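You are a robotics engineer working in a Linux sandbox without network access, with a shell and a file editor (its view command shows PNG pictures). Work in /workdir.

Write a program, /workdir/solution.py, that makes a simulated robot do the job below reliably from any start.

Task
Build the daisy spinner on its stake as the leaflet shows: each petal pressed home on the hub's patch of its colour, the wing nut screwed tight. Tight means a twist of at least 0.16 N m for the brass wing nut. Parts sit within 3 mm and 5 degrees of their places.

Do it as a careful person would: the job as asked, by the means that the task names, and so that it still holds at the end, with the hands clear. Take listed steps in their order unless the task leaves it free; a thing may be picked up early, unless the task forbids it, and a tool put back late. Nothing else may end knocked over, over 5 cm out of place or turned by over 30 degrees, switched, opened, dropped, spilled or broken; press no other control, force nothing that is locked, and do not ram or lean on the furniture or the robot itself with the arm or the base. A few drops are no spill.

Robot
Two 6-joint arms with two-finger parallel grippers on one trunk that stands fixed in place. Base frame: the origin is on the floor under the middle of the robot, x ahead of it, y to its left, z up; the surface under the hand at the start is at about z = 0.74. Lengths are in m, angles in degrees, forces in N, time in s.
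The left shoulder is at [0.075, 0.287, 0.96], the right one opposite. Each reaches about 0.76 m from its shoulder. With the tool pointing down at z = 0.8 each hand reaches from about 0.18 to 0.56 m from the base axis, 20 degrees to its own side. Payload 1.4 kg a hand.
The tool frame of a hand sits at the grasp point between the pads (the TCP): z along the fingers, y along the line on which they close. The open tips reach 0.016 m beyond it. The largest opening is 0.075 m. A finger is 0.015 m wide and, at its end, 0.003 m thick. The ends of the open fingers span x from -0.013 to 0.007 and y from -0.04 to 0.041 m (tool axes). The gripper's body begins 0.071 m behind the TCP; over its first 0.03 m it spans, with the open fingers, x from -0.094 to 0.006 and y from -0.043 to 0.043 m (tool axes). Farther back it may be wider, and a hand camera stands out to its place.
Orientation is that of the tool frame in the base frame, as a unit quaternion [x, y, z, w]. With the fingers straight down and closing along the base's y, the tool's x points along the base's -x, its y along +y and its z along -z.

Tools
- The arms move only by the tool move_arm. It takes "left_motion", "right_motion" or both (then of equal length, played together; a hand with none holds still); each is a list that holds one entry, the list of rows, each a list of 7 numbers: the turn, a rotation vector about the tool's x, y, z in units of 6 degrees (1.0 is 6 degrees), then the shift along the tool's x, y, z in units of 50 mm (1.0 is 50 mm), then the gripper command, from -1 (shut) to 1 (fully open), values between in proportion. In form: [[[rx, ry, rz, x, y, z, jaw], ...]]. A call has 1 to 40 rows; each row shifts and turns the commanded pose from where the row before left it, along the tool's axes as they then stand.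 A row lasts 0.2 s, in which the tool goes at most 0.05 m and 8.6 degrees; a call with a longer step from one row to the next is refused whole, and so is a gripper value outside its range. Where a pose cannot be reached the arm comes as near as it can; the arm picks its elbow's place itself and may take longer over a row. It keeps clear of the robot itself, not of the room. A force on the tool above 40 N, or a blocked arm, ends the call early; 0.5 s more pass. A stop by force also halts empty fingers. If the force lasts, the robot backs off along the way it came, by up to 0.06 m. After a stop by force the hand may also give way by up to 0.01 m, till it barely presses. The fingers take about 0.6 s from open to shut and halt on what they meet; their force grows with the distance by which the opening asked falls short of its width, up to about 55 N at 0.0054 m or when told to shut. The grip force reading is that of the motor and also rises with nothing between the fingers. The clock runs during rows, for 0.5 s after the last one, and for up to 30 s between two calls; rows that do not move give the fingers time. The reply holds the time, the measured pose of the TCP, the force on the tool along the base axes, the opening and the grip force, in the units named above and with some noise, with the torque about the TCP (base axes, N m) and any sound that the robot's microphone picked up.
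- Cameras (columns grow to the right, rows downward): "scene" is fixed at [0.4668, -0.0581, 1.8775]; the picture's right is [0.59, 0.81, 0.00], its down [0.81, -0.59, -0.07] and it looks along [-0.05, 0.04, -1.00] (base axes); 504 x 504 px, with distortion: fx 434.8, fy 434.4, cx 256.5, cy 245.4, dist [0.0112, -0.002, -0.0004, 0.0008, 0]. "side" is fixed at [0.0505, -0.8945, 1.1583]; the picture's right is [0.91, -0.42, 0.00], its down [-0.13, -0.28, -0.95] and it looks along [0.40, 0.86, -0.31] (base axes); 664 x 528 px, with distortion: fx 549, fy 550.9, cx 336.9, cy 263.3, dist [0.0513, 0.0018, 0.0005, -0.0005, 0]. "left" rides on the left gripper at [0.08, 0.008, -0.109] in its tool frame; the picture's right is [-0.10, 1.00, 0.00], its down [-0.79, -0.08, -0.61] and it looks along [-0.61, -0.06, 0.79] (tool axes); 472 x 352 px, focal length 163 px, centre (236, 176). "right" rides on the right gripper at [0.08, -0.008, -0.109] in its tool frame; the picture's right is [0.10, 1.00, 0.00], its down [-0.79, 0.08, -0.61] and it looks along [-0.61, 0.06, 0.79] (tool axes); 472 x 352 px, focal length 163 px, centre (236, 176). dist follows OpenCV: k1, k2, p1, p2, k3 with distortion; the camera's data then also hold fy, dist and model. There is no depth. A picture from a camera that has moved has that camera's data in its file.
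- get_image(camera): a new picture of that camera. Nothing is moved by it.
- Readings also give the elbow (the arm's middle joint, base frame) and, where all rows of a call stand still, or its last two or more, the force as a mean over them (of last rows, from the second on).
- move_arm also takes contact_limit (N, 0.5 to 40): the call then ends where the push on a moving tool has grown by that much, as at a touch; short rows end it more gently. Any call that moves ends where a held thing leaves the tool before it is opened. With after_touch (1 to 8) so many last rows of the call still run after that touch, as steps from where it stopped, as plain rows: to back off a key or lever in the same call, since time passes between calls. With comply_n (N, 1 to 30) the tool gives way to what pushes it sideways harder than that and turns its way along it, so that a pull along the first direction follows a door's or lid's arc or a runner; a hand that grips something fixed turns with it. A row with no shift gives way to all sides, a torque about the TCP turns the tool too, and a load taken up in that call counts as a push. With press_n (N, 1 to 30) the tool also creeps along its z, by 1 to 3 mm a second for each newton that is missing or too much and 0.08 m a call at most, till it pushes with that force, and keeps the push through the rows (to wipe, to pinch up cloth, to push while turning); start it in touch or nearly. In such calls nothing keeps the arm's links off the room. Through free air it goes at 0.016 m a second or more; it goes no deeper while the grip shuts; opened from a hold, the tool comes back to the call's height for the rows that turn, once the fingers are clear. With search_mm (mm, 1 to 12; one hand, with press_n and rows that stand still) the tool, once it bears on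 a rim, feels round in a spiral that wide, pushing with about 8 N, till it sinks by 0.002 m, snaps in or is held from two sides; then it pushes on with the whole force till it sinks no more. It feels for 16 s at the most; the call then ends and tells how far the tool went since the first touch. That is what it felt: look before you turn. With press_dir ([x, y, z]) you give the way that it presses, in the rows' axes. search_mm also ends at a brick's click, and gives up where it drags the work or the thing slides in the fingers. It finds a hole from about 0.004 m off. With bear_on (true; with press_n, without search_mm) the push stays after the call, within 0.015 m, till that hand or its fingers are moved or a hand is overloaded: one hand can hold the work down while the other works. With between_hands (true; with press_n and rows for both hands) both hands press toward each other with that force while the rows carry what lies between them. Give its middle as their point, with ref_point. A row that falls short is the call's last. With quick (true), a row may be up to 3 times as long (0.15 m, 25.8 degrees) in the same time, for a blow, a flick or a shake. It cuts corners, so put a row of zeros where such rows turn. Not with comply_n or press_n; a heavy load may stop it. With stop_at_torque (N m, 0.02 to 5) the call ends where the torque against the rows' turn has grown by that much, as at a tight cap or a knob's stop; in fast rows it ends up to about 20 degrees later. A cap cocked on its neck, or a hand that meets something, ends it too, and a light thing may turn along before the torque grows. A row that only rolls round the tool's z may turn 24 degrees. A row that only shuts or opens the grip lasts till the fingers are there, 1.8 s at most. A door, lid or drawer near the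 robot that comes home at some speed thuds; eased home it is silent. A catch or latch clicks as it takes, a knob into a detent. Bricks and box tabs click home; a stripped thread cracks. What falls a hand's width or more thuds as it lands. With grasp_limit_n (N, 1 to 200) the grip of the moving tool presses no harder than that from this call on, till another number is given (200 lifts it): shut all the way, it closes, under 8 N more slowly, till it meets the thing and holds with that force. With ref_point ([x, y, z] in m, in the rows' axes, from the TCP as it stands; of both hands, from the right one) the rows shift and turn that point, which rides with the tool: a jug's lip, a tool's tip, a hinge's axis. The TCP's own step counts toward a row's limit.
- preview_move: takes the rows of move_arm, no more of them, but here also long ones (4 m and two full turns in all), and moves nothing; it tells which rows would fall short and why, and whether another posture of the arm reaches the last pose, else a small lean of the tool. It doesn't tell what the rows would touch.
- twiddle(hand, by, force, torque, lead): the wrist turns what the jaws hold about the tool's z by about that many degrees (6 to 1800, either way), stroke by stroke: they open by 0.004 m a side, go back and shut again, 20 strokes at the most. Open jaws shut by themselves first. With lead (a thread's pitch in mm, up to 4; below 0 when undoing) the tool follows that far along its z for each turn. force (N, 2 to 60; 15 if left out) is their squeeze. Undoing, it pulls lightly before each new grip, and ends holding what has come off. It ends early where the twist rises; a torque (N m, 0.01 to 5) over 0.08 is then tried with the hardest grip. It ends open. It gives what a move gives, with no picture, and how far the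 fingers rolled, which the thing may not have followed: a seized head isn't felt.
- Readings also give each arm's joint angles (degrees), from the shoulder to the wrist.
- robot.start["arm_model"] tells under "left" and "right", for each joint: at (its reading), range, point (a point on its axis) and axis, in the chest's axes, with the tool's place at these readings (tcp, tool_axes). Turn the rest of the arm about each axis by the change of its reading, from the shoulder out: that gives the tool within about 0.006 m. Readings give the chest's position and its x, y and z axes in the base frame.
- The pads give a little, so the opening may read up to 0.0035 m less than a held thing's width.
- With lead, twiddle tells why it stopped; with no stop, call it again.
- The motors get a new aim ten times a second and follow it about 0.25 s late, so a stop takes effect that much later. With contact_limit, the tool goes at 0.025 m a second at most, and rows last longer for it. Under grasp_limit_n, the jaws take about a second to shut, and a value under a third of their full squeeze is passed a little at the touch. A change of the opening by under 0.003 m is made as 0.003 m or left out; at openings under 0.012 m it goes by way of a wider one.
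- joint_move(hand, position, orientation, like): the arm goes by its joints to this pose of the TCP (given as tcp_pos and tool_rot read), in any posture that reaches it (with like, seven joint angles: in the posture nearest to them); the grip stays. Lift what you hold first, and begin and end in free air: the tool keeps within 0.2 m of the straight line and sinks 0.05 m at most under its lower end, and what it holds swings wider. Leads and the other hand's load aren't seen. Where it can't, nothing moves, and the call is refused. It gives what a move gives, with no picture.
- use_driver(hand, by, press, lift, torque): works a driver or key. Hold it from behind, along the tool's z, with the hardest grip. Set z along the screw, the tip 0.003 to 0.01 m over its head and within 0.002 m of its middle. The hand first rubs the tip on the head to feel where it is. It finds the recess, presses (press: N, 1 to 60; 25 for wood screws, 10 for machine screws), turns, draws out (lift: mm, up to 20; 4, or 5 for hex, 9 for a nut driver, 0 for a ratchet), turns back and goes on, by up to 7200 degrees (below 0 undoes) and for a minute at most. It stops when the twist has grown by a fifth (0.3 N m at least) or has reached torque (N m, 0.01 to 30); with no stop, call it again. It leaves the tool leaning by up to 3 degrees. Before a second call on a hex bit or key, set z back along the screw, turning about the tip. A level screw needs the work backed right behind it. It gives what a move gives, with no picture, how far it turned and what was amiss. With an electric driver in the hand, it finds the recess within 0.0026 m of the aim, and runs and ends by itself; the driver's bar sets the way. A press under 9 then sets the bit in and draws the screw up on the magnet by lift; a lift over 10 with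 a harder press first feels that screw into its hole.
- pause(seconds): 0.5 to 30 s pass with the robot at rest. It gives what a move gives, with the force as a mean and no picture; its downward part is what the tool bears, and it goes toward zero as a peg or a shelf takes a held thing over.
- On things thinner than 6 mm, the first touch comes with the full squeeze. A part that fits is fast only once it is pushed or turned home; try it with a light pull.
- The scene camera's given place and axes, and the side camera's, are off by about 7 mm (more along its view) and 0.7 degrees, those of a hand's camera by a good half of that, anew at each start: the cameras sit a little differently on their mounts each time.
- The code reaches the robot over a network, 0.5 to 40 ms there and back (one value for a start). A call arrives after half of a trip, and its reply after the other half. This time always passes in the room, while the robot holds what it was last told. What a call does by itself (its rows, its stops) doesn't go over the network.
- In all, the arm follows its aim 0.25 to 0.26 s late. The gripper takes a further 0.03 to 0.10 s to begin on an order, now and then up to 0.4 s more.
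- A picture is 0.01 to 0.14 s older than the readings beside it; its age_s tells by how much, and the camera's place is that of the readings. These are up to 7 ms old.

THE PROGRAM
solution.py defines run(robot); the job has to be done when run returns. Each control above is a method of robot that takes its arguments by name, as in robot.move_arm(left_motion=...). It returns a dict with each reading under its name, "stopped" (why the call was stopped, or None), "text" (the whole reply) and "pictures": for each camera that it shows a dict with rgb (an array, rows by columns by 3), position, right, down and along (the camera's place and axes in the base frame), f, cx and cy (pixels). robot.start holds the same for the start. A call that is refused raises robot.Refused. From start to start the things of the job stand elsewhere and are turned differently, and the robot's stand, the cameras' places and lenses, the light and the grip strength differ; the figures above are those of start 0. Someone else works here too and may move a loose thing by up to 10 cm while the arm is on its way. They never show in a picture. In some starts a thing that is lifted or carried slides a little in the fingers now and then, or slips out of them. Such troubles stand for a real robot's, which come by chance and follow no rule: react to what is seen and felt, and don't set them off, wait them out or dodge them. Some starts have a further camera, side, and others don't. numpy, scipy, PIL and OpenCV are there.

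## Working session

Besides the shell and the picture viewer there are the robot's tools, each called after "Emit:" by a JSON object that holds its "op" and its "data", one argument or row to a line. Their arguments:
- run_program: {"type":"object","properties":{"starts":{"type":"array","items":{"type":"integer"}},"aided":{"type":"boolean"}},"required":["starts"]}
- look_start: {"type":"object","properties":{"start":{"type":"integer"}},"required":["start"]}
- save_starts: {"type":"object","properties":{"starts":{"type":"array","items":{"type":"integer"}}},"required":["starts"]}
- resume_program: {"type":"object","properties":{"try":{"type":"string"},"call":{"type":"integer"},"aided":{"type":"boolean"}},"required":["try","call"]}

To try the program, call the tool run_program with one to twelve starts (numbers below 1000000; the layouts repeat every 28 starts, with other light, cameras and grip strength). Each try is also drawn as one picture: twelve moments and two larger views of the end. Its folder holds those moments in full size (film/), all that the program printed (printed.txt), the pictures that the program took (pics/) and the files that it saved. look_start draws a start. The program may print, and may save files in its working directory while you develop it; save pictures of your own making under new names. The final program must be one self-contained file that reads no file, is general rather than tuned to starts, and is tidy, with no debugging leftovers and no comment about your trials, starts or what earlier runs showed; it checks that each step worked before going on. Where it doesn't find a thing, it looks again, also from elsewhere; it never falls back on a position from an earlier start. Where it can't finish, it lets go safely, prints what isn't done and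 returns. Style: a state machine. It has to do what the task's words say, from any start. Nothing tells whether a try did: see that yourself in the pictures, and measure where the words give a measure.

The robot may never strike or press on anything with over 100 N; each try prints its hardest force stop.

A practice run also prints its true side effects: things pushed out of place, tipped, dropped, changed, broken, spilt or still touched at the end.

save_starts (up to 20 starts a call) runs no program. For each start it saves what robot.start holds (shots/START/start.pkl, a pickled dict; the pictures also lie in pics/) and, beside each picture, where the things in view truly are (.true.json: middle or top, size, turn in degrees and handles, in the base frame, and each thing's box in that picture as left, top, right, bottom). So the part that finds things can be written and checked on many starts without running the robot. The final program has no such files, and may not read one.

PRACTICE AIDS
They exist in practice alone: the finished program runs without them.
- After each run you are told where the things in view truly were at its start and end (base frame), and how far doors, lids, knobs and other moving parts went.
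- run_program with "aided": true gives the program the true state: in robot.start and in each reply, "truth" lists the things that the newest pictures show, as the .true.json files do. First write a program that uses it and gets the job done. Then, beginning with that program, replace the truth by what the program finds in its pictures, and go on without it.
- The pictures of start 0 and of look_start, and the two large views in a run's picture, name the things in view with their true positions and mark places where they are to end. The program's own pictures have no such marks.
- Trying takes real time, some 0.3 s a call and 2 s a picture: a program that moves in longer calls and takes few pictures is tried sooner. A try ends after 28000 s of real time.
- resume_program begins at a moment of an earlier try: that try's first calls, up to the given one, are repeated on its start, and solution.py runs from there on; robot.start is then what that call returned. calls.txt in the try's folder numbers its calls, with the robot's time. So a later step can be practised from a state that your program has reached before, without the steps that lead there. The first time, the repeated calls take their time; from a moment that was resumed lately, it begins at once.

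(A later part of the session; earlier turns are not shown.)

```bash
cd /workdir && cat src/g_plan.py
```

```text
# ------------------------------------------------------------ room to move

CELL, CORNER, CELLS = 0.002, np.array([-0.1, -0.8]), np.array([550, 800])
# For each grade of room, the clearance (mm) of fingers and load to the side and below, and that of the palm.
GRADES = ((0, 0, 4), (2, 0.5, 8), (4, 1, 14), (14, 16, 22))
TIGHT, FAIR, AMPLE, PASSING = range(4)
HOVER = 0.05
CELL_PLACES = CORNER + CELL * (np.moveaxis(np.indices(CELLS), 0, 2) + 0.5)


def top_view(shape, T):
    """The height of a shape's top over the cells of the map (0 beside it), and the cells that this tile takes."""
    def span(corners):
        cells = (apply(T, corners)[:, :2] - CORNER) / CELL
        return np.clip([cells.min(0) - 1, cells.max(0) + 2], 0, CELLS).astype(int)

    first, last = span(shape.hull)
    tile = np.zeros(last - first, np.float32)
    for planes, corners in zip(shape.pieces, shape.corners):
        (i0, j0), (i1, j1) = span(corners)
        normals = planes[:, :3] @ T[:3, :3].T
        heights = planes[:, 3] + normals @ T[:3, 3] + 0.7 * MM - CELL_PLACES[i0:i1, j0:j1] @ normals[:, :2].T
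        heights /= normals[:, 2] + 1e-9
        up = normals[:, 2] + 1e-9 > 0
        top, bottom = heights[..., up].min(2), heights[..., ~up].max(2)
        part = tile[i0 - first[0]:i1 - first[0], j0 - first[1]:j1 - first[1]]
        np.maximum(part, np.where(top >= bottom, top, 0), out=part)
    return tile, np.s_[first[0]:last[0], first[1]:last[1]]


@functools.lru_cache(64)
def tile_of(name, place):
    return top_view(SHAPES[name], np.frombuffer(place).reshape(4, 4))


@functools.lru_cache(None)
def cloud_of(name):
    return SHAPES[name].cloud(5)


@functools.lru_cache(None)
def hand_clouds(*openings):
    """Points on the fingers, which move between these openings (mm), and on the palm."""
    stretches = [(opening, np.s_[:2], 3.5) for opening in set(openings)]
    stretches += [(opening, np.s_[1:4], 7) for opening in set(openings)] + [(max(openings), np.s_[3:], 11)]
    fingers = [Shape().loft(*finger_sections(side, opening * MM)[levels]).done().cloud(spacing)
               for opening, levels, spacing in stretches for side in (-1, 1)]
    return np.vstack(fingers), palm_shape(max(openings) * MM).cloud(16)


class Relief:
    """The heights of the table and the things on it, each also widened by some margins."""

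    def __init__(self, places, fence=None):
        heights = np.full(CELLS, TABLE, np.float32)
        if fence is not None:
            heights[fence] += 0.025
        for name, T in places.items():
            tile, cells = tile_of(name, T.tobytes())
            np.maximum(heights[cells], tile, out=heights[cells])
        self.widened = {0: heights}
        for step in range(1, 12):
            heights = cv2.dilate(heights, cv2.getStructuringElement(cv2.MORPH_CROSS if step % 2 == 0 else cv2.MORPH_RECT, (3, 3)))
            if any(2 * step in (grade[0], grade[2]) for grade in GRADES):
                self.widened[2 * step] = heights

    def dips(self, points):
        """How deep each point lies under the relief."""
        i, j = np.clip(((points[:, :2] - CORNER) / CELL).astype(int), 0, CELLS - 1).T
        return self.widened[0][i, j] - points[:, 2]

    def depths(self, poses, points, margins):
        """How deep the points dip into the relief at each pose, for each (side, below) margin in mm."""
        depths = np.empty((len(poses), len(margins)))
        for first in range(0, len(poses), 200):
            T = poses[first:first + 200].astype(np.float32)
            x, y, z = np.moveaxis(T[:, :3, :3] @ points.T.astype(np.float32) + T[:, :3, 3:], 1, 0)
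            i, j = (np.clip(((v - np.float32(CORNER[k])) / np.float32(CELL)).astype(np.int32), 0, CELLS[k] - 1)
                    for k, v in enumerate((x, y)))
            cells = i * np.int32(CELLS[1]) + j
            for k, (side, below) in enumerate(margins):
                depths[first:first + 200, k] = (self.widened[side].ravel()[cells] - z).max(1) + below * MM
        return depths

    def lack(self, poses, openings, grades, load=None):
        """How much room the hand lacks at each pose for each grade; below 0 it has that room."""
        fingers, palm = hand_clouds(*(round(opening / MM) for opening in openings))
        fingers = fingers if load is None else np.vstack([fingers, load])
        return np.maximum(self.depths(poses, fingers, [GRADES[g][:2] for g in grades]),
                          self.depths(poses, palm, [GRADES[g][2:] * 2 for g in grades]))


def covers(upper, lower, places):
    """Whether one thing lies or hangs over another."""
    (a, a_cells), (b, b_cells) = (tile_of(name, places[name].tobytes()) for name in (upper, lower))
    shared = [(max(p.start, q.start), min(p.stop, q.stop)) for p, q in zip(a_cells, b_cells)]
    if any(start >= stop for start, stop in shared):
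        return False
    a, b = (tile[tuple(slice(start - c.start, stop - c.start) for (start, stop), c in zip(shared, cells))]
            for tile, cells in ((a, a_cells), (b, b_cells)))
    both = (a > 0) & (b > 0)
    return bool(both.sum() > 12 and np.mean(a[both] - b[both]) > 0)


def strain(arm, poses):
    """What it costs to reach poses and to hover over them: nothing with room in all joints, endless out of reach."""
    least = np.minimum(arm.room(arm.solve(poses)), arm.room(arm.solve(shift(z=HOVER) @ poses)) + 2 * DEG) / DEG
    return np.where(least > 3, 4 * np.exp((3 - least) / 3.5), np.inf)


def effort(arm, relief, poses, openings):
    """What it costs to bring the hand to each of these poses from above."""
    costs = strain(arm, poses)
    near = np.isfinite(costs)
    short = relief.lack(poses[near], openings, (TIGHT, FAIR, AMPLE)) > 0
    costs[near] += np.where(short[:, 0], np.inf, 3.0 * short[:, 1] + short[:, 2])
    return costs


def raised(side, q, up, back):
    """The joints with the tool higher and nearer to the turret, and the wrist bent as before."""
    q = q.copy()
    goal = forward(side, q)[:3, 3] + (-back * math.cos(q[0]), -back * math.sin(q[0]), up)
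    for _ in range(4):
        T = forward(side, q)
        J = T[:3, :3] @ jacobian(side, q)[3:, 1:3]
        q[1:3] += np.linalg.solve(J.T @ J + 1e-4 * np.eye(2), J.T @ (goal - T[:3, 3]))
        q[1:3] = np.clip(q[1:3], LOW[1:3] + 3 * DEG, HIGH[1:3] - 3 * DEG)
    return q


def ways(arm, relief, goal, load=None):
    """Ways from where the arm stands to a posture that touch nothing, the shortest and roomiest first."""
    start, found = arm.joints, []
    lifts = ((0, 0), (0.03, 0), (0.07, 0.01), (0.12, 0.04), (0.06, -0.05), (0.18, 0))
    for first, second in [(a, b) for a in lifts for b in lifts if a == b or (0, 0) in (a, b)]:
        stops = [start, raised(arm.side, start, *first), raised(arm.side, goal, *second), goal]
        way = [q for a, b in zip(stops, stops[1:]) if abs(a - b).max() > 1e-3 for q in arm.arc(b, a)] or [goal]
        steps = np.array([start] + way)
        samples = np.vstack([steps[:-1] + s * np.diff(steps, axis=0) for s in (0.25, 0.5, 0.75, 1)])
        lack = relief.lack(np.array([arm.true_pose(q, 0) for q in samples]), (arm.width, arm.opening), (TIGHT, PASSING), load)
        ends = relief.lack(np.array([arm.pose, arm.true_pose(goal, 0)]), (arm.width, arm.opening), (TIGHT, PASSING), load)
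        if lack[:, 0].max() <= max(0, ends[0, 0]):
            found.append((len(way) + 60 * np.maximum(lack[:, 1], 0).sum() + 1500 * max(0, lack[:, 1].max() - max(0, *ends[:, 1])), way))
            if lack[:, 1].max() <= 0 and first == second:
                break
    return [way for _, way in sorted(found, key=lambda option: option[0])]


# ------------------------------------------------------- grips and regrips

def tool_pose(yaw, pitch, tips=(0, 0, 0)):
    """The tool's pose with its fingertips at a point. With no yaw and a positive pitch they lean ahead, along x."""
    return pose(rot(Z * yaw) @ rot(-Y * pitch) @ np.diag([-1.0, 1, -1]), tips) @ shift(-0.7 * MM, 0, -TIP)


def outward(arm, point):
    """The heading from the arm's turret to a point."""
    return heading(point - TURRET * (1, SIDES[arm.side], 1))


def leaning(arm, point, lean, yaw, pitch=0, roll=0):
    """The tool's axes, turned by some degrees from upright and then leant so that the fingers point away from the turret."""
    return (rot(Z * outward(arm, point)) @ rot(-Y * lean * DEG) @ rot(Z * yaw * DEG) @ rot(X * roll * DEG)
            @ tool_pose(0, pitch * DEG)[:3, :3])


@dataclass
class Grip:
    """A way to hold a part: the tool's pose in the part's frame, and the opening (m) before and after shutting."""
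    pose: np.ndarray
    opening: float
    width: float
    force: float
    cost: float
    for_building: bool = False
    on_table: bool = False

    @property
    def release(self):
        return min(self.opening - 0.001, self.width + 0.0085)


PETAL_AT_REST = -13 * DEG
BAR = np.array([0.011, 0, 0.00575])


@functools.lru_cache(None)
def grips_for(name):
    grips = []

    def add(T, opening, width, *rest, **flags):
        fingers, palm = (SHAPES[name].distance(apply(T, cloud)).min() for cloud in hand_clouds(opening))
        if fingers > 1 * MM and palm > 5 * MM:
            grips.append(Grip(T, opening * MM, width * MM, *rest, **flags))

    def tool(yaw, pitch, *tips):
        return tool_pose(yaw * DEG, pitch * DEG, np.array(tips) * MM)

    if name == 'nut':
        for yaw in (90, 270):
            for pitch in range(-130, 131, 10):
                lean = min(abs(abs(pitch) - 90), 45) * DEG
                add(tool(yaw, pitch, 0, 0, 17) @ shift(z=(7 - 5.3 * math.sin(lean)) / math.cos(lean) * MM), 58, 45.2, 20, 0.5)
        for yaw in (0, 180):
            for pitch in (-15, 0, 12, 24, 36):
                add(tool(yaw, pitch, 0, 0, 4 + abs(pitch) / 24), 31, 16.5, 30, (pitch / 25) ** 2, True)
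                for side in (0, 180):
                    behind = 5 * math.tan((22 - pitch) * DEG) * math.cos(yaw * DEG)
                    add(turn(Z, side * DEG) @ turn(X, -90 * DEG) @ tool(yaw, pitch, -behind, -9, -4.5), 38, 15, 20, 4 + (pitch / 25) ** 2)
    elif name in PATCHES:
        for yaw in (0, 180):
            for pitch in (-25, -12, 0, 12, 24, 36, 44, 50):
                for x, opening, cost in ((1, 28, 0), (1, 22, 1.5), (13, 28, 0.3), (24, 28, 0.5), (24, 22, 2), (11, 42, 1)):
                    add(tool(yaw, pitch, x, 0, 5 + abs(pitch) / 46), opening, 13.3, 200, cost + (pitch / 35) ** 2, x == 1 and -20 < pitch < 40)
                for x in (76, 86):
                    flat = inv(set_down(name, turn(X, PETAL_AT_REST))) @ shift(z=TABLE)
                    add(flat @ tool(yaw, pitch, x, 1.6, 1 + 6 * abs(math.sin(pitch * DEG))), 60, 45, 12, 9 + (pitch / 35) ** 2, on_table=True)
    else:
        for yaw in range(0, 360, 30):
            for pitch in (-25, -15, 0, 14, 28, 40, 48):
                if name == 'hub':
                    add(tool(yaw, pitch, 0, 0, 16 + abs(pitch) / 40), 31, 23, 30, (pitch / 30) ** 2 + (0.5 if yaw % 60 else 0), -20 < pitch < 45)
                else:
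                    for opening, cost in ((70, 0), (64, 1.5)):
                        add(tool(yaw, pitch, 0, 0, 4 + abs(pitch) / 40), opening, 53.5, 30, cost + (pitch / 35) ** 2, -20 < pitch < 45)
    return grips


def kind_of(name):
    return 'petal' if name in PATCHES else name


def set_down(name, T):
    """A pose raised or lowered till the thing stands on the table."""
    return shift(z=TABLE - apply(T, SHAPES[name].hull)[:, 2].min()) @ T


def at_rest(name, T):
    """The pose of a thing that lies on the bare table about as it does at T."""
    if name == 'nut' and T[2, 2] < 0.7:
        R = frame(T[:3, 2] * (1, 1, 0), T[:3, 0])[:3, :3]
    else:
        R = rot(Z * heading(T[:3, 0])) @ rot(X * (PETAL_AT_REST if name in PATCHES else 0))
    middle = SHAPES[name].middle
    return set_down(name, pose(R, apply(T, middle) - R @ middle))


@functools.lru_cache(None)
def rests_for(name):
    """How a part can rest on the table, about the origin, and from which poses it settles into that (with a cost)."""
    def resting(axis, *angles):
        poses = [set_down(name, turn(axis, angle * DEG) @ shift(-SHAPES[name].middle[0])) for angle, _ in angles]
        return poses[0], [(T, cost) for T, (_, cost) in zip(poses, angles)]

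    if name == 'nut':
        return [resting(X, (0, 0), (10, 0.5), (-10, 0.5), (19, 1.5), (-19, 1.5), (27, 3), (-27, 3)), resting(X, (90, 1))]
    return [resting(X, (-13, 0), (0, 0.3)) if name in PATCHES else resting(X, (0, 0))]


def about(point, R):
    return shift(*point) @ pose(R) @ shift(*-point)


def stances(name, T, relief, skews=(0,)):
    """The poses into which the shutting fingers can turn a part that lies at T, with a cost and whether that is sure."""
    if name == 'nut' and abs(T[2, 2]) < 0.7:
        return [(frame(T[:3, 2] * (1, 1, 0), np.cross(Z, T[:3, 2]) * np.sign(T[2, 1] + 1e-9), T[:3, 3]), 0.0, True)]
    if name not in PATCHES:
        return [(T, 0.0, True)]
    roll, options = math.atan2(T[2, 1], T[2, 2]) / DEG, []
    for skew in skews:
        swept = np.array([about(apply(T, BAR), rot(Z * part * skew * DEG)) @ T for part in (0, 0.33, 0.67, 1)])
        depths = relief.depths(swept, cloud_of(name), ((0, 0),))[:, 0]
        if depths.max() > max(0, depths[0]) + 2 * MM:
            continue
        most = 14 if skew else 21
        for to in sorted({np.clip(roll, -most, most), -most, -7, 0, 11, most}, key=lambda to: abs(to - roll)):
            rise = max(0.0, 0.0137 * abs(math.sin(to * DEG)) - 0.004)
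            options.append((shift(z=rise) @ swept[-1] @ about(BAR, rot(X * (to - roll) * DEG)),
                            min(abs(to - roll), 40) / 13 + (to / 16) ** 2 + abs(skew) / 10, abs(to - roll) < 25 and not skew))
    return options


def repeats(arm, poses, failed):
    """What it costs to try poses of the tool that are like some that failed."""
    apart = [np.linalg.norm((poses - tool)[..., :3, :] * (1, 1, 1, 15), axis=(-2, -1)) for who, tool in failed if who is arm]
    return sum((8 * np.exp(-distance / 0.4) for distance in apart), np.zeros(poses.shape[:-2]))


REGRIP = 6.0
PUSHED_AT = {'petal': (0.034, 0, 0.006), 'nut': (0, 0, 0.009)}
ROUGH_TILTS = np.radians([(0, 0, 0), (-45, 0, 0), (-25, 0, 0), (-13, 0, 0), (25, 0, 0), (48, 0, 0), (0, 15, 0), (0, -15, 0)])


class Route:
    """The cheapest way to bring a part to one of its goals, if need be by setting it down to take it anew."""

    def __init__(self, name, arms, places, off_table=None, goals=(), goal_places=None):
        self.name, self.arms, self.grips = name, arms, grips_for(name)
        self.places, self.off_table, self.goals = places, off_table, goals
        self.relief, self.goal_relief = Relief(places), goal_places and Relief(goal_places)
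        self.rests = None

    def efforts(self, arm, relief, poses, grips, letting_go=False):
        """The cost of each grip on the part at each pose."""
        costs = np.empty((len(poses), len(grips)))
        for opening, width in {(grip.opening, grip.width) for grip in grips}:
            k = [i for i, grip in enumerate(grips) if (grip.opening, grip.width) == (opening, width)]
            tools = np.asarray(poses)[:, None] @ np.array([grips[i].pose for i in k])
            openings = (grips[k[0]].release, width) if letting_go else (opening, width + 0.004)
            costs[:, k] = effort(arm, relief, tools.reshape(-1, 4, 4), openings).reshape(len(poses), -1)
        return costs

    def building(self, arm, grips):
        """The cost of building the part in with each grip, at each goal."""
        costs = self.efforts(arm, self.goal_relief, [T for T, _ in self.goals], grips, letting_go=True)
        return costs + np.array([[cost] for _, cost in self.goals]) + [0 if grip.for_building else np.inf for grip in grips]

    def find_rests(self):
        """Finds the free places to set the part down, and the cost of going on from each."""
        if self.rests is not None:
            return
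        self.spot_relief = Relief({**self.places, 'rotor': self.places['stake']}, self.off_table)
        rests, drops, spots = [], [], free_spots(self.spot_relief)
        for rest, options in rests_for(self.name):
            frames = np.array([pose(rot(Z * yaw * DEG), (x, y, 0)) for x, y in spots for yaw in range(0, 360, 30)])
            crowded = self.spot_relief.depths(shift(z=0.002) @ frames @ rest, cloud_of(self.name), ((8, 0), (14, 0))) > 0
            for place, near in zip(frames[~crowded[:, 0]], crowded[~crowded[:, 0], 1]):
                drops += [(place @ T, cost + near, len(rests)) for T, cost in options]
                rests.append(place @ rest)
        if not rests:
            raise Setback(f'there is no free place to set down the {self.name}')
        self.rests = np.array(rests)
        self.drops, self.drop_costs, self.drop_rests = (np.array(column) for column in zip(*drops))
        self.puts = {arm: self.efforts(arm, self.spot_relief, self.drops, self.grips) + self.drop_costs[:, None] for arm in self.arms}
        first = np.unique(self.drop_rests, return_index=True)[1]
        takes = {arm: self.puts[arm][first] + [grip.cost for grip in self.grips] for arm in self.arms}
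        builds = {arm: self.building(arm, self.grips).min(0) for arm in self.arms}
        self.values = np.full(len(rests), np.inf)
        for _ in range(3):
            onward = {arm: np.minimum(builds[arm], self.relaying(arm)) for arm in self.arms}
            self.values = np.min([(takes[arm] + onward[arm]).min(1) for arm in self.arms], axis=0)
        self.values = np.minimum(self.values, 10 * REGRIP)

    def relaying(self, arm):
        """The cost of going on with each grip by way of setting the part down."""
        return REGRIP + (self.puts[arm] + self.values[self.drop_rests, None]).min(0)

    def takes(self, T, options):
        """The cost of taking a part that lies at T, for each arm, each of its stances and each grip."""
        poses = np.array([stance for stance, _, _ in options])
        costs = np.array([self.efforts(arm, self.relief, poses, self.grips) for arm in self.arms])
        costs += np.array([[cost] for _, cost, _ in options]) + [grip.cost for grip in self.grips]
        if self.name in PATCHES:
            own, lies_flat = Relief({self.name: T}), gap(T, at_rest(self.name, T))[1] < 3 * DEG
            for k, grip in enumerate(self.grips):
                fingers = hand_clouds(round(grip.opening / MM))[0]
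                costs[:, own.depths(poses @ grip.pose, fingers, ((0, 0),))[:, 0] > 0, k] = np.inf
                if grip.on_table:
                    costs[:, [not lies_flat or gap(stance, T)[1] > 1 * DEG for stance in poses], k] = np.inf
        return costs

    def can_take(self, T):
        return bool(np.isfinite(self.takes(T, stances(self.name, T, self.relief))).any())

    def best_take(self, T, aside, failed=()):
        """The cost of the whole route, and the arm, grip and stance with which to take the part, unlike those that failed."""
        best = (np.inf, None, None, None)
        for skews in [(0,), (20, -20, 38, -38)][:1 + (self.name in PATCHES)]:
            options = stances(self.name, T, self.relief, skews)
            if best[0] < 2.5 * REGRIP or not options:
                break
            takes = self.takes(T, options)
            tools = np.array([stance for stance, _, _ in options])[:, None] @ np.array([grip.pose for grip in self.grips])
            takes += [repeats(arm, tools, failed) for arm in self.arms]
            onward = np.array([self.building(arm, self.grips).min(0) for arm in self.arms])[:, None]
            onward = onward + [[0 if sure and not aside else np.inf] for _, _, sure in options]
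            if np.isfinite(takes).any() and (takes + onward).min() > takes.min() + REGRIP:
                self.find_rests()
                onward = np.minimum(onward, [[self.relaying(arm)] for arm in self.arms])
            costs = takes + onward
            arm, stance, grip = np.unravel_index(costs.argmin(), costs.shape)
            if costs.min() < best[0]:
                best = (float(costs.min()), self.arms[arm], self.grips[grip], options[stance][0])
        return best

    def pushers(self, arm, T, directions):
        """Poses of the shut fingers behind a part that lies at T, and their costs, for some directions and slants of the hand."""
        point, fingers = apply(T, PUSHED_AT.get(kind_of(self.name), (0, 0, 0))), hand_clouds(0)[0]
        slants = [(lean, yaw) for lean in (-15, 0, 15, 30, 42, 52) for yaw in (0, -45, 45, -90, 90)]
        tools = np.array([pose(leaning(arm, point, *slant), point) @ shift(z=-TIP) for slant in slants])
        tools[:, 2, 3] += [TABLE + 0.002 - apply(tool, fingers)[:, 2].min() for tool in tools]
        backs = np.array([[shift(*-back * direction) for back in np.arange(0.075, 0, -0.003)] for direction in directions])
        poses = backs[:, None] @ tools[:, None]
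        touching = Relief({self.name: T}).depths(poses.reshape(-1, 4, 4), fingers[fingers[:, 2] > -0.04], ((4, 0),)) > 0
        last = np.maximum(touching.reshape(poses.shape[:3]).argmax(2) - 1, 0)
        poses = np.take_along_axis(poses, last[..., None, None, None], 2)[:, :, 0]
        return poses, np.where(last > 0, [(lean / 45) ** 2 + abs(yaw) / 180 for lean, yaw in slants], np.inf)

    def best_push(self, T, failed=()):
        """The cost of pushing the part to where it is better to take, and the arm, its first pose and the shift."""
        lengths, cloud = np.arange(0.01, 0.095, 0.01), cloud_of(self.name)
        directions = np.array([rot(Z * angle * DEG)[:, 0] for angle in range(0, 360, 15)])
        directions = directions[abs(directions @ T[:3, 0]) < (0.6 if self.name in PATCHES else 2)]
        shifts = np.array([[shift(*length * direction) for length in lengths] for direction in directions])

        def dips(relief, side):
            return relief.depths((shifts @ T).reshape(-1, 4, 4), cloud, ((side, -2.5),)).reshape(shifts.shape[:2])

        fenced = Relief(self.places, self.off_table)
        caught = np.maximum.accumulate(dips(fenced, 0), 1) > np.maximum(0, fenced.dips(apply(T, cloud)).max() - lengths / 5)
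        values = np.where(caught, np.inf, 25 * lengths + 0.4 * np.cumsum(dips(fenced, 8) > 0, 1))
        values[:, 1::2] = values[:, 0] = np.inf
        free, best = np.isfinite(values), (np.inf, None, None, None)
        if not free.any():
            return best
        ends = shifts[free] @ at_rest(self.name, T)
        takes = [(self.efforts(arm, self.relief, ends, self.grips) + [grip.cost for grip in self.grips]).min(1) for arm in self.arms]
        farness = [arm.distance(ends[:, :3, 3]) for arm in self.arms]
        values[free] += np.minimum(np.min(takes, 0), 12 + 100 * np.maximum(0, np.min(farness, 0) - 0.55))
        for arm in self.arms:
            poses, costs = self.pushers(arm, T, directions)
            along = np.concatenate([poses[:, :, None], shifts[:, None] @ poses[:, :, None]], 2)
            efforts = effort(arm, self.relief, along.reshape(-1, 4, 4), (0,)).reshape(along.shape[:3])
            costs = (costs + repeats(arm, poses, failed))[..., None] + values[:, None] + np.maximum.accumulate(efforts, 2)[..., 1:]
            direction, slant, length = np.unravel_index(costs.argmin(), costs.shape)
            if costs.min() < best[0]:
                best = (float(costs.min()), arm, poses[direction, slant], shifts[direction, length])
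        return best

    def rough_drops(self):
        """Slanted and raised poses from which the part falls into each rest: the poses, their costs and their rests."""
        middle = SHAPES[self.name].middle
        drops = [(shift(z=lift) @ set_down(self.name, rest @ about(middle, rot(tilt))),
                  3 + np.linalg.norm(tilt) / (15 * DEG) + lift / 0.004, k)
                 for k, rest in enumerate(self.rests) for tilt in ROUGH_TILTS for lift in (0, 0.006)]
        return (np.array(column) for column in zip(*drops))

    def best_put(self, arm, grip, aside, failed=()):
        """The pose to bring the held part to and, unless it is built in there, the pose that it will come to rest in."""
        def relay(drops, costs, rests):
            costs = costs + self.efforts(arm, self.spot_relief, drops, [grip])[:, 0] + repeats(arm, drops @ grip.pose, failed)
            k = (costs + self.values[rests]).argmin()
            return REGRIP + costs[k] + self.values[rests[k]], drops[k], self.rests[rests[k]]

        goals = np.array([T for T, _ in self.goals])
        builds = self.building(arm, [grip])[:, 0] + repeats(arm, goals @ grip.pose, failed) + (np.inf if aside else 0)
        options = [(builds.min(), goals[builds.argmin()], None)]
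        if builds.min() > REGRIP:
            self.find_rests()
            options.append(relay(self.drops, self.drop_costs, self.drop_rests))
            if min(option[0] for option in options) > self.values.min() + 3 * REGRIP:
                options.append(relay(*self.rough_drops()))
        cost, drop, rest = min(options, key=lambda option: option[0])
        if not np.isfinite(cost):
            raise Setback(f'the {self.name} cannot be put anywhere with this grip')
        return drop, rest


def free_spots(relief, count=48):
    """Well spread places on the table with the most room around them."""
    x, y = np.moveaxis(CELL_PLACES, 2, 0)
    bare = (relief.widened[0] <= TABLE + 1e-4) & (x > 0.19)
    around = np.minimum(cv2.distanceTransform(bare.astype(np.uint8), cv2.DIST_L2, 5) * CELL, 0.05)
    merit = np.where((around > 0.024) & (x < 0.62) & (abs(y) < 0.52), around - 0.15 * np.hypot(x - 0.36, y), -np.inf)
    spots = []
    while len(spots) < count and np.isfinite(merit.max()):
        k = np.unravel_index(merit.argmax(), merit.shape)
        spots.append((x[k], y[k]))
        merit[np.hypot(x - x[k], y - y[k]) < 0.04] = -np.inf
    return spots
```

```bash
cd /workdir && cat src/h_scene.py src/i_body.py src/j_spinner.py
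```

```text
# --------------------------------------------------------- what lies where

RACKS = ('first rack', 'second rack')
STAND = 'stake in its cradle'
LOOSE = ('hub', *PATCHES, *RACKS, 'centre', 'nut')
GRID_STEP = 0.005
GRID = np.stack(np.meshgrid(np.arange(0.12, 0.82, GRID_STEP), np.arange(-0.62, 0.62, GRID_STEP), TABLE + 0.012,
                            indexing='ij'), 3)[:, :, 0]
# The point of each thing around which its colours are densest, the width of that spot (mm), and those colours.
SPOTS = {STAND: ((-90, 0, 15), 30, ('green', 'pine')), 'hub': ((0, 0, 12), 22, ('white',)),
         'centre': ((0, 0, 12), 14, ('brown',)), 'nut': ((0, 0, 11), 8, ('brass',)),
         **dict.fromkeys(RACKS, ((0, 0, 7), 35, ('wood',))), **{colour: ((72, 0, 7), 14, (colour,)) for colour in PATCHES}}
SEEN, WELL_SEEN = 0.4, 0.62


def flat(x, y, yaw):
    return pose(rot(Z * yaw), (x, y, 0))


def spot_of(name, T):
    return apply(T, np.array(SPOTS[name][0]) * MM)


def postures(name, spot):
    """The ways in which a thing may lie with its coloured spot over a point of the table."""
    if name == 'nut':
        lies = [(90, range(0, 360, 15)), (0, range(0, 180, 15))]
    elif name in PATCHES:
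        lies = [(roll, range(0, 360, 12)) for roll in (-13, -60, 30)]
    elif name in RACKS:
        lies = [(0, np.sign(spot[1]) * np.arange(9, 172, 9))]
    else:
        lies = [(0, {'centre': [0], 'hub': range(0, 360, 15), STAND: range(-88, 89, 4)}[name])]
    poses = []
    for roll, yaws in lies:
        T = set_down(name, turn(X, roll * DEG))
        poses += [flat(*spot[:2], yaw * DEG) @ shift(*-spot_of(name, T)[:2]) @ T for yaw in yaws]
    return poses


def distinct(guesses, count):
    """The best of some scored poses, leaving out those that are close to a better one."""
    kept = []
    for _, T in sorted(guesses, key=lambda guess: -guess[0]):
        if len(kept) < count and all(gap(T, other)[0] > 0.02 or gap(T, other)[1] > 35 * DEG for other in kept):
            kept.append(T)
    return kept


class Scene:
    """Where the things are. The frame is the base's, as far as the cradle's first sighting tells."""

    def __init__(self):
        self.places, self.off_table = {'robot': np.eye(4)}, None

    def without(self, *names):
        return {name: T for name, T in self.places.items() if name not in names}

    def shapes(self, *without):
        return [(SHAPES[name], T) for name, T in self.without(*without).items()]

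    def near(self, name, point, within):
        """The other things that come this near to a point."""
        return [other for other, T in self.without(name, 'robot').items()
                if np.linalg.norm(apply(T, SHAPES[other].middle) - point) < within + SHAPES[other].radius]

    def fronts(self, name, T):
        """The things that could hide a part of a thing."""
        others = self.near(name, apply(T, SHAPES[name].middle), SHAPES[name].radius + 0.03)
        others = [other for other in others if other not in RACKS and (name != STAND or other not in ('stake', 'cradle'))]
        return [(SHAPES[other], self.places[other]) for other in ['robot', *others]]

    def masks(self, name):
        """The things that could hide a thing or pass for it, short of those that it may lie on."""
        kinds = {'robot', 'leaflet', 'hub'} | (set() if name == STAND else {'stake'})
        if name in ('centre', 'nut'):
            kinds |= {*PATCHES, *RACKS, 'centre'} | ({'cradle'} if name == 'nut' else set())
        elif name in RACKS:
            kinds |= {*PATCHES, *RACKS}
        return [(SHAPES[other], T) for other, T in self.without(name).items() if other in kinds]

    def colour_spots(self, name, pictures, count):
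        """The places on the table where some pictures show most of a thing's colours."""
        _, width, paints = SPOTS[name]
        width *= MM / GRID_STEP
        sums, seen = [0] * len(paints), 0
        for picture in pictures:
            covered = cv2.dilate(silhouette(picture, picture.outlines(self.masks(name)), (0, 0), picture.size), np.ones((3, 3)))
            pixels = picture.project(GRID.reshape(-1, 3)).reshape(*GRID.shape[:2], 2)
            inside = ((pixels > 0) & (pixels < picture.size - 1)).all(2)
            weight = inside * (sample(covered, pixels, cv2.INTER_NEAREST) == 0) * picture.detail(GRID) ** 2
            sums = [total + weight * sample(picture.share(paint), pixels) for total, paint in zip(sums, paints)]
            seen = seen + weight
        density = np.prod([cv2.GaussianBlur(total / (seen + 1e-9), (0, 0), width) for total in sums], axis=0)
        peaks = np.flatnonzero((density == ndimage.maximum_filter(density, 2 * int(1.5 * width) + 1))
                               & (density > 0.02 ** len(paints)))
        return GRID.reshape(-1, 3)[peaks[np.argsort(-density.flat[peaks])][:count]]

    def witnesses(self, points, pictures, count):
        """The pictures that show some points best."""
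        merits = [picture.shows(points, self.shapes(*LOOSE, 'stake', 'cradle')).mean() ** 2 * picture.detail(points).mean()
                  for picture in pictures]
        return [pictures[k] for k in np.argsort(merits)[::-1][:count] if merits[k] > 0]

    def raised(self, name, T, eye):
        """A pose moved toward the eye till the thing no longer dips into a rack."""
        relief = Relief({other: self.places[other] for other in RACKS if other in self.places and name not in RACKS})
        sight = eye - apply(T, SHAPES[name].middle)
        return shift(*sight / sight[2] * max(0.0, np.quantile(relief.dips(apply(T, cloud_of(name))), 0.85))) @ T

    def likeness(self, name, T, pictures):
        """How well some pictures bear out a pose, and the largest part of the outline that one of them could show."""
        scores, parts = np.array([likeness(SHAPES[name], T, picture, self.fronts(name, T)) for picture in pictures]).T
        return float(scores @ parts / (parts.sum() + 0.05)), float(parts.max())

    def on_table(self, name, T):
        """Whether a thing that was measured at T rests on the table alone."""
        rest, middle = at_rest(name, T), SHAPES[name].middle
        racks = Relief({rack: self.places[rack] for rack in RACKS if rack in self.places})
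        return (apply(T, middle)[2] - apply(rest, middle)[2] < 0.009 and gap(T, rest)[1] < 14 * DEG
                and np.mean(racks.dips(apply(rest, cloud_of(name))) > 0.002) < 0.05)

    def refine(self, name, T, pictures, reaches=COARSE[1:] + FINE):
        """Fits a thing to some pictures, taking it to lie on the table where it seems to."""
        shape, fronts = SHAPES[name], self.fronts(name, T)
        about = shift(*shape.middle)
        if name not in (*RACKS, STAND):
            T = fit(shape, T, pictures, leeway(12, 12, 12, 8 if len(pictures) > 1 else 1, about), reaches, fronts)[0]
            rest, reaches = at_rest(name, T), FINE
            if not self.on_table(name, T):
                return T
            T = shift(z=(apply(T, shape.middle) - apply(rest, shape.middle))[2]) @ rest
        upright = about @ pose(T[:3, :3].T)
        tilt, height = {STAND: (0.05, 0.2), **dict.fromkeys(RACKS, (0.3, 1.5))}.get(name, (3, 1))
        return fit(shape, T, pictures, leeway(tilt, 10, 20, height, upright), reaches, fronts)[0]

    def find(self, name, pictures, spots):
        """The best score and pose of a thing whose coloured spot is near one of some points."""
        guesses = []
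        for spot in spots:
            for picture in self.witnesses(ring(SHAPES[name].radius / 2, 0, 6) + spot, pictures, 1):
                found = search(SHAPES[name], postures(name, spot), picture, max(0.025, 2 * MM * SPOTS[name][1]), self.masks(name))
                guesses += [(score, self.raised(name, T, picture.pose[:3, 3])) for score, T in found[:6]]
        return max((self.weigh(name, T, pictures) for T in distinct(guesses, 4)), key=lambda option: option[0], default=(0.0, None))

    def weigh(self, name, T, pictures):
        """The score of a guess and its pose, once it is fitted to the pictures that show it best."""
        witnesses = self.witnesses(apply(T, SHAPES[name].hull[::5]), pictures, 3)
        if not witnesses:
            return 0.0, T
        T = self.refine(name, T, witnesses)
        score, part = self.likeness(name, T, witnesses)
        if name != STAND and 'stake' in self.places:
            score *= 1 - np.mean(SHAPES['stake'].distance(apply(inv(self.places['stake']) @ T, cloud_of(name))) < 0.004)
        return score * min(1, part / 0.4), T

    def in_view(self, name, pictures):
        """Whether a thing's last place is well in view."""
        T = self.places[name]
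        points = apply(T, SHAPES[name].hull[::5])
        return any(picture.shows(points, self.fronts(name, T)).mean() > 0.6 and picture.detail(points).mean() > 300
                   for picture in pictures)

    def update(self, name, pictures, thorough=False):
        """Finds a thing in some pictures, at its last place or else anywhere; forgets it if it has gone."""
        options = [(0.0, None)]
        if name in self.places:
            T = self.places[name]
            for picture in self.witnesses(apply(T, SHAPES[name].hull[::5]), pictures, 1):
                options += [self.weigh(name, moved, pictures)
                            for _, moved in search(SHAPES[name], [T], picture, 0.02, self.masks(name))]
            if thorough or options[-1][0] < WELL_SEEN:
                options.append(self.find(name, pictures, [spot_of(name, T)]))
        if max(score for score, _ in options) < WELL_SEEN:
            options.append(self.find(name, pictures, self.colour_spots(name, pictures, 3)))
        score, T = max(options, key=lambda option: option[0])
        if score >= SEEN:
            self.places[name] = at_rest(name, T) if name in RACKS or self.on_table(name, T) else T
        else:
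            self.places.pop(name, None)
        return score

    def find_stand(self, pictures):
        """Finds the stake in its cradle and the leaflet behind it."""
        score, T = self.find(STAND, pictures, self.colour_spots(STAND, pictures, 3))
        if score >= SEEN:
            self.places['stake'] = self.places['cradle'] = T
            shape, T = SHAPES['leaflet'], T @ shift(0.17)
            for radius in (0.2, 0.05):
                guesses = [T @ turn(Z, yaw * DEG) for yaw in range(-9, 10, 3)]
                T = (search(shape, guesses, pictures[0], radius, self.masks('leaflet')) or [(0, T)])[0][1]
            self.places['leaflet'] = fit(shape, T, pictures, leeway(0.05, 5, 30, 0.2), COARSE)[0]
        return score

    def find_table(self, picture):
        """Marks the cells of the map that show neither the bare table top nor a known thing on it."""
        known = silhouette(picture, picture.outlines(self.shapes('robot', 'leaflet')), (0, 0), picture.size)
        bare = cv2.morphologyEx((picture.share('table') > 0.5).astype(np.uint8), cv2.MORPH_OPEN, np.ones((5, 5)))
        top = cv2.morphologyEx(bare | cv2.dilate(known, np.ones((5, 5))), cv2.MORPH_CLOSE, np.ones((7, 7)))
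        pieces = ndimage.label(top)[0]
        top = np.pad(pieces == np.bincount(pieces[pieces > 0]).argmax(), 1).astype(np.uint8)
        pixels = picture.project(np.column_stack([CELL_PLACES.reshape(-1, 2), np.full(CELLS.prod(), TABLE)]))
        self.off_table = sample(cv2.erode(top, np.ones((7, 7))), pixels.reshape(*CELLS, 2) + 1, cv2.INTER_NEAREST) == 0

    def survey(self, names, pictures):
        """Finds those things anew that are missing or should be in view."""
        for name in names:
            if name not in self.places or self.in_view(name, pictures):
                self.update(name, pictures)

    def bare(self, points, picture, fronts):
        """Whether nothing unknown lies on these points of the table; else notes that something does."""
        points = points[picture.shows(points, self.shapes() + fronts)]
        covered = points[sample(picture.share('vivid'), picture.project(points)[None])[0] > 0.5] if len(points) else []
        if len(covered) > 10:
            self.places['something'] = shift(*covered.mean(0))
        return len(covered) <= 10
# ------------------------------------------------- both arms in the room

EYE, SIGHT = np.array([0.08, 0, -0.109]), np.array([-0.25, 0, 0.968])
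# The hand's yaw, pitch and roll (degrees), and the camera's distance, for the views from which an arm learns its errors.
LESSONS = ((0, 10, 0, 0.28), (70, 0, 0, 0.24), (-70, 0, 0, 0.24), (0, 30, 0, 0.22),
           (90, -10, -25, 0.23), (-90, -10, 25, 0.23), (30, 20, 0, 0.21))


def gaze(R, point, distance):
    """The tool's pose with these axes at which its camera has a clear view of a point."""
    return pose(R, point - R @ (EYE + distance * SIGHT))


def parking_place(arm):
    k = SIDES[arm.side]
    return pose(tool_pose(k * 60 * DEG, 0)[:3, :3], (0.2, k * 0.55, 0.97))


class Body:
    """The two arms, of which one works while the other is parked, and the part that the working one holds."""

    def __init__(self, robot, scene):
        self.robot, self.scene = robot, scene
        self.arms = [Arm(robot, side) for side in SIDES]
        self.arm = None
        self.part, self.held = None, None

    def relief(self, *without):
        return Relief(self.scene.without(self.part, *without))

    def load(self):
        return None if self.part is None else apply(self.held, cloud_of(self.part))

    def rise(self, height=HOVER):
        """Lifts the hand straight up as far as it reaches, or else draws it up and back."""
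        arm = self.arm
        for part in (1, 0.7, 0.4):
            goal = shift(z=part * height) @ arm.pose
            if arm.reaches(goal, -1):
                return arm.move(goal, 0.06)
        arm.follow(arm.arc(raised(arm.side, arm.joints, 0.6 * height, 0.002)), free=False)

    def get_clear(self):
        """Lifts the hand till there is room all round it and its load."""
        for _ in range(3):
            if self.relief().lack(self.arm.pose[None], (self.arm.width,), (PASSING,), self.load())[0, 0] > 0:
                self.rise(0.035)

    def swing(self, goal):
        """Takes the working arm to a posture by a way that touches nothing."""
        if self.arm.room(goal) < -1 * DEG:
            raise Setback(f'the {self.arm.side} arm cannot take that posture')
        for _ in range(2):
            for way in ways(self.arm, self.relief(), goal, self.load())[:4]:
                if self.arm.allowed(way):
                    return self.arm.follow(way)
            self.get_clear()
        raise Setback(f'there is no free way for the {self.arm.side} arm')

    def go(self, T):
        self.swing(self.arm.solve(T))

    def stow(self, arm):
        """Lets the robot find the way to an arm's parking place, from high over the table."""
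        T = parking_place(arm)
        arm.take(self.robot.joint_move(hand=arm.side, position=T[:3, 3].tolist(),
                                       orientation=Rotation.from_matrix(T[:3, :3]).as_quat().tolist()))
        arm.command = T

    def use(self, arm):
        """Makes an arm the working one, or with None parks both."""
        if self.arm not in (arm, None):
            self.swing(inverse(self.arm.side, parking_place(self.arm)))
        self.arm = arm

    def overview(self):
        """The fixed camera's picture."""
        data = self.robot.get_image(camera='scene')['pictures']['scene']
        return Picture(data, camera_pose(data))

    def views(self, points, distances, count, without=()):
        """Pictures of some points on the table, from directions well apart."""
        arm, middle = self.arm, points.mean(0)
        options = [(gaze(leaning(arm, middle, lean, yaw), middle, distance), 20 * distance)
                   for distance in distances for lean in (-15, 0, 15, 30, 45, 58) for yaw in range(-90, 91, 30)]
        poses, costs = (np.array(column) for column in zip(*options))
        free = arm.reaches(poses, 6) & (self.relief().lack(poses, (arm.width, arm.opening), (PASSING,))[:, 0] < 0)
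        poses, costs = poses[free], costs[free]
        eyes = (poses @ arm.mount)[:, :3, 3]
        for shape, T in self.scene.shapes('robot', *without):
            if np.linalg.norm(apply(T, shape.middle) - middle) < shape.radius + 0.1:
                costs += [5 * shape.hides(eye, apply(inv(T), points)).mean() for eye in apply(inv(T), eyes)]
        sights = unit(eyes - middle)
        costs += 2 * (1 - sights[:, 2])
        pictures = []
        for _ in range(count + 4):
            if len(pictures) == count or not np.isfinite(costs).any():
                break
            k = (costs + 0.25 * abs(arm.solve(poses) - arm.joints).max(1)).argmin()
            costs[k] = np.inf
            try:
                self.go(poses[k])
            except Setback:
                continue
            pictures.append(arm.look())
            costs += 4 * np.maximum(0, 1 - np.arccos(np.clip(sights @ sights[k], -1, 1)) / (45 * DEG))
        return pictures

    def calibrate(self):
        """Learns the working arm's errors from views of the cradle, and returns these views."""
        arm, cradle = self.arm, self.scene.places['cradle']
        point, pictures = apply(cradle, (-0.04, 0, 0.02)), []
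        for *angles, distance in LESSONS:
            for lean in (0, 10, 20, 30):
                try:
                    self.go(gaze(leaning(arm, point, lean, *angles), point, distance))
                    break
                except Setback:
                    continue
            picture = arm.look()
            pictures.append(picture)
            options = []
            for _, T in search(SHAPES[STAND], [cradle @ turn(Z, yaw * DEG) for yaw in (-8, -4, 0, 4, 8)], picture,
                               0.06 if len(arm.sightings) < 3 else 0.02)[:2]:
                T = fit(SHAPES[STAND], T, [picture], leeway(4, 4, 15, 15), COARSE)[0]
                T, firmness = fit(SHAPES['cradle'], T, [picture], leeway(4, 4, 15, 15), FINE, [(SHAPES['stake'], T)])
                options.append((likeness(SHAPES['cradle'], T, picture, [(SHAPES['stake'], T)])[0], T, firmness))
            score, T, firmness = max(options, key=lambda option: option[0], default=(0, None, None))
            if score > 0.5:
                arm.learn(picture, T, firmness, cradle)
        if len(arm.sightings) < 4:
            raise Setback(f'the {arm.side} camera did not see the cradle well enough')
        arm.table_colour = np.median([picture.table_colour for picture in pictures], axis=0)
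        for picture in pictures:
            picture.pose = arm.true_pose(picture.joints, picture.slack) @ arm.mount
        return pictures
# -------------------------------------------------------------- the spinner

ORDER = ('hub', 'yellow', 'orange', 'red', 'purple', 'blue', 'green', 'centre', 'nut')
# Heights over the table: the parts' undersides as they are put on, the axle's shoulder, its end, and the tight nut's foot.
LEVELS = {'hub': 0.036, 'centre': 0.060, 'nut': 0.0837}
SHOULDER, AXLE_END, NUT_HOME = 0.076, 0.089, 0.076
THREAD_PITCH = 0.00125


def mounting(name):
    """A built part's pose in the hub's frame."""
    if name in PATCHES:
        return turn(Z, PATCHES[name] * DEG) @ shift(0.0291, 0, 0.0118)
    return shift(z=LEVELS[name] - LEVELS['hub'])


@functools.lru_cache(2)
def rotor_shape(names):
    shape = Shape()
    for name in names:
        shape.add(SHAPES[name], mounting(name))
    return shape.done(3)


class Spinner:
    """The stake and what has been built on it."""

    def __init__(self, scene):
        self.scene, self.places, self.built = scene, scene.places, []

    @property
    def due(self):
        return next((name for name in ORDER if name not in self.built), None)

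    @property
    def loose(self):
        return [name for name in LOOSE if name not in self.built]

    @property
    def rotor(self):
        return tuple(name for name in self.built if name != 'nut')

    def axle(self, level):
        """The point of the axle at a height, as it was last seen."""
        if not self.built:
            return apply(self.places['stake'], level * Z)
        name = 'centre' if 'centre' in self.built else 'hub'
        return apply(self.places[name], 0.012 * Z) + (level - LEVELS[name] - 0.012) * Z

    def hub_for(self, colour):
        """The hub's pose with a colour's patch over the shaft, where the stake can bear a push."""
        yaw = heading(self.places['stake'][:3, 0]) + (180 - PATCHES[colour]) * DEG
        return pose(rot(Z * yaw), self.axle(LEVELS['hub']))

    def turn_needed(self, colour):
        return wrap(heading(self.hub_for(colour)[:3, 0]) - heading(self.places['hub'][:3, 0]))

    def goals(self, name):
        """The poses in which a part may be built in, each with a cost."""
        if name in PATCHES:
            return [((self.places['hub'] if name == self.due else self.hub_for(name)) @ mounting(name), 0.0)]
        first = self.hub_for(ORDER[1]) @ mounting(name)
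        return [(first @ turn(Z, yaw * DEG), 2.0 * (name == 'hub' and yaw > 0)) for yaw in range(0, 360, 15)]

    def outlook(self, name):
        """The fixed things and the spinner, as they will be when a part is due."""
        places = self.scene.without(*self.loose)
        if name in ('centre', 'nut') and name != self.due:
            places['rotor'] = shift(z=-0.008) @ places['stake']
        elif name != self.due:
            places['hub'] = self.hub_for(name)
        return places

    def put_hub(self, T):
        for name in self.rotor:
            self.places[name] = T @ mounting(name)

    def spin_seen(self, picture, fronts):
        """How far the hub has turned from its last pose, by where its colours show."""
        yaws, scores = np.radians(np.arange(-180, 180, 3)), 0
        turns = np.array([self.places['hub'] @ turn(Z, yaw) for yaw in yaws])
        for colour in PATCHES:
            along = [(x, y, 0.008) for x in (15, 30, 55, 75, 95) for y in (-3, 3)] if colour in self.built else \
                [(x, y, 0.0) for x in (-10, 0, 10) for y in (-5, 5)]
            points = apply(mounting(colour), np.array(along) * (MM, MM, 1))
            points = (points @ turns[:, :3, :3].transpose(0, 2, 1) + turns[:, None, :3, 3]).reshape(-1, 3)
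            shares = sample(picture.share(colour), picture.project(points)[None])[0]
            scores = scores + np.where(picture.shows(points, fronts), shares, 0.3).reshape(len(yaws), -1).mean(1)
        return yaws[np.argmax(ndimage.gaussian_filter1d(scores, 1.5, mode='wrap') - 0.05 * abs(yaws))]

    def track_stake(self, pictures):
        """Fits the cradle to some pictures, and then the stake that lies loose in it."""
        T = self.places['stake']
        T = (search(SHAPES[STAND], [T], pictures[0], 0.015) or [(0, T)])[0][1]
        T = fit(SHAPES[STAND], T, pictures, leeway(1, 2, 6, 4), COARSE)[0]
        cradle = fit(SHAPES['cradle'], T, pictures, leeway(1, 2, 6, 4), FINE, [(SHAPES['stake'], T)])[0]
        score = np.mean([likeness(SHAPES['cradle'], cradle, picture, [(SHAPES['stake'], cradle)])[0] for picture in pictures])
        if score < 0.3:
            raise Setback('the cradle was not seen where it should be')
        self.places['cradle'] = cradle
        self.places['stake'] = fit(SHAPES['stake'], cradle, pictures, leeway(0.3, 0.5, 2, 0.3), (FINE[0], *FINE),
                                   [(SHAPES['cradle'], cradle)])[0]
        return score

    def track(self, pictures, fronts=(), anew=True):
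        """Fits the stake, or what is built on it, to some pictures."""
        if not self.built:
            return self.track_stake(pictures)
        fronts, name, T = list(fronts), 'centre' if 'centre' in self.built else 'hub', self.places['hub']
        if anew:
            shape, T = rotor_shape(self.rotor), T @ turn(Z, self.spin_seen(pictures[0], fronts))
            T = (search(shape, [T], pictures[0], 0.02, fronts) or [(0, T)])[0][1]
            T = fit(shape, frame(Z, T[:3, 0], T[:3, 3]), pictures, leeway(1.5, 5, 8, 3), COARSE[1:], fronts)[0]
        fronts += [(SHAPES[other], T @ mounting(other)) for other in self.rotor if other != name]
        known = leeway(1.5, 3, 3, 2.5) if anew else leeway(1, 2, 2, 1)
        T = fit(SHAPES[name], T @ mounting(name), pictures, known, (FINE[0], *FINE), fronts)[0]
        score = np.mean([likeness(SHAPES[name], T, picture, fronts)[0] for picture in pictures])
        if score < 0.3:
            raise Setback(f'the {name} was not seen where it should be')
        self.put_hub(T @ inv(mounting(name)))
        return score
```

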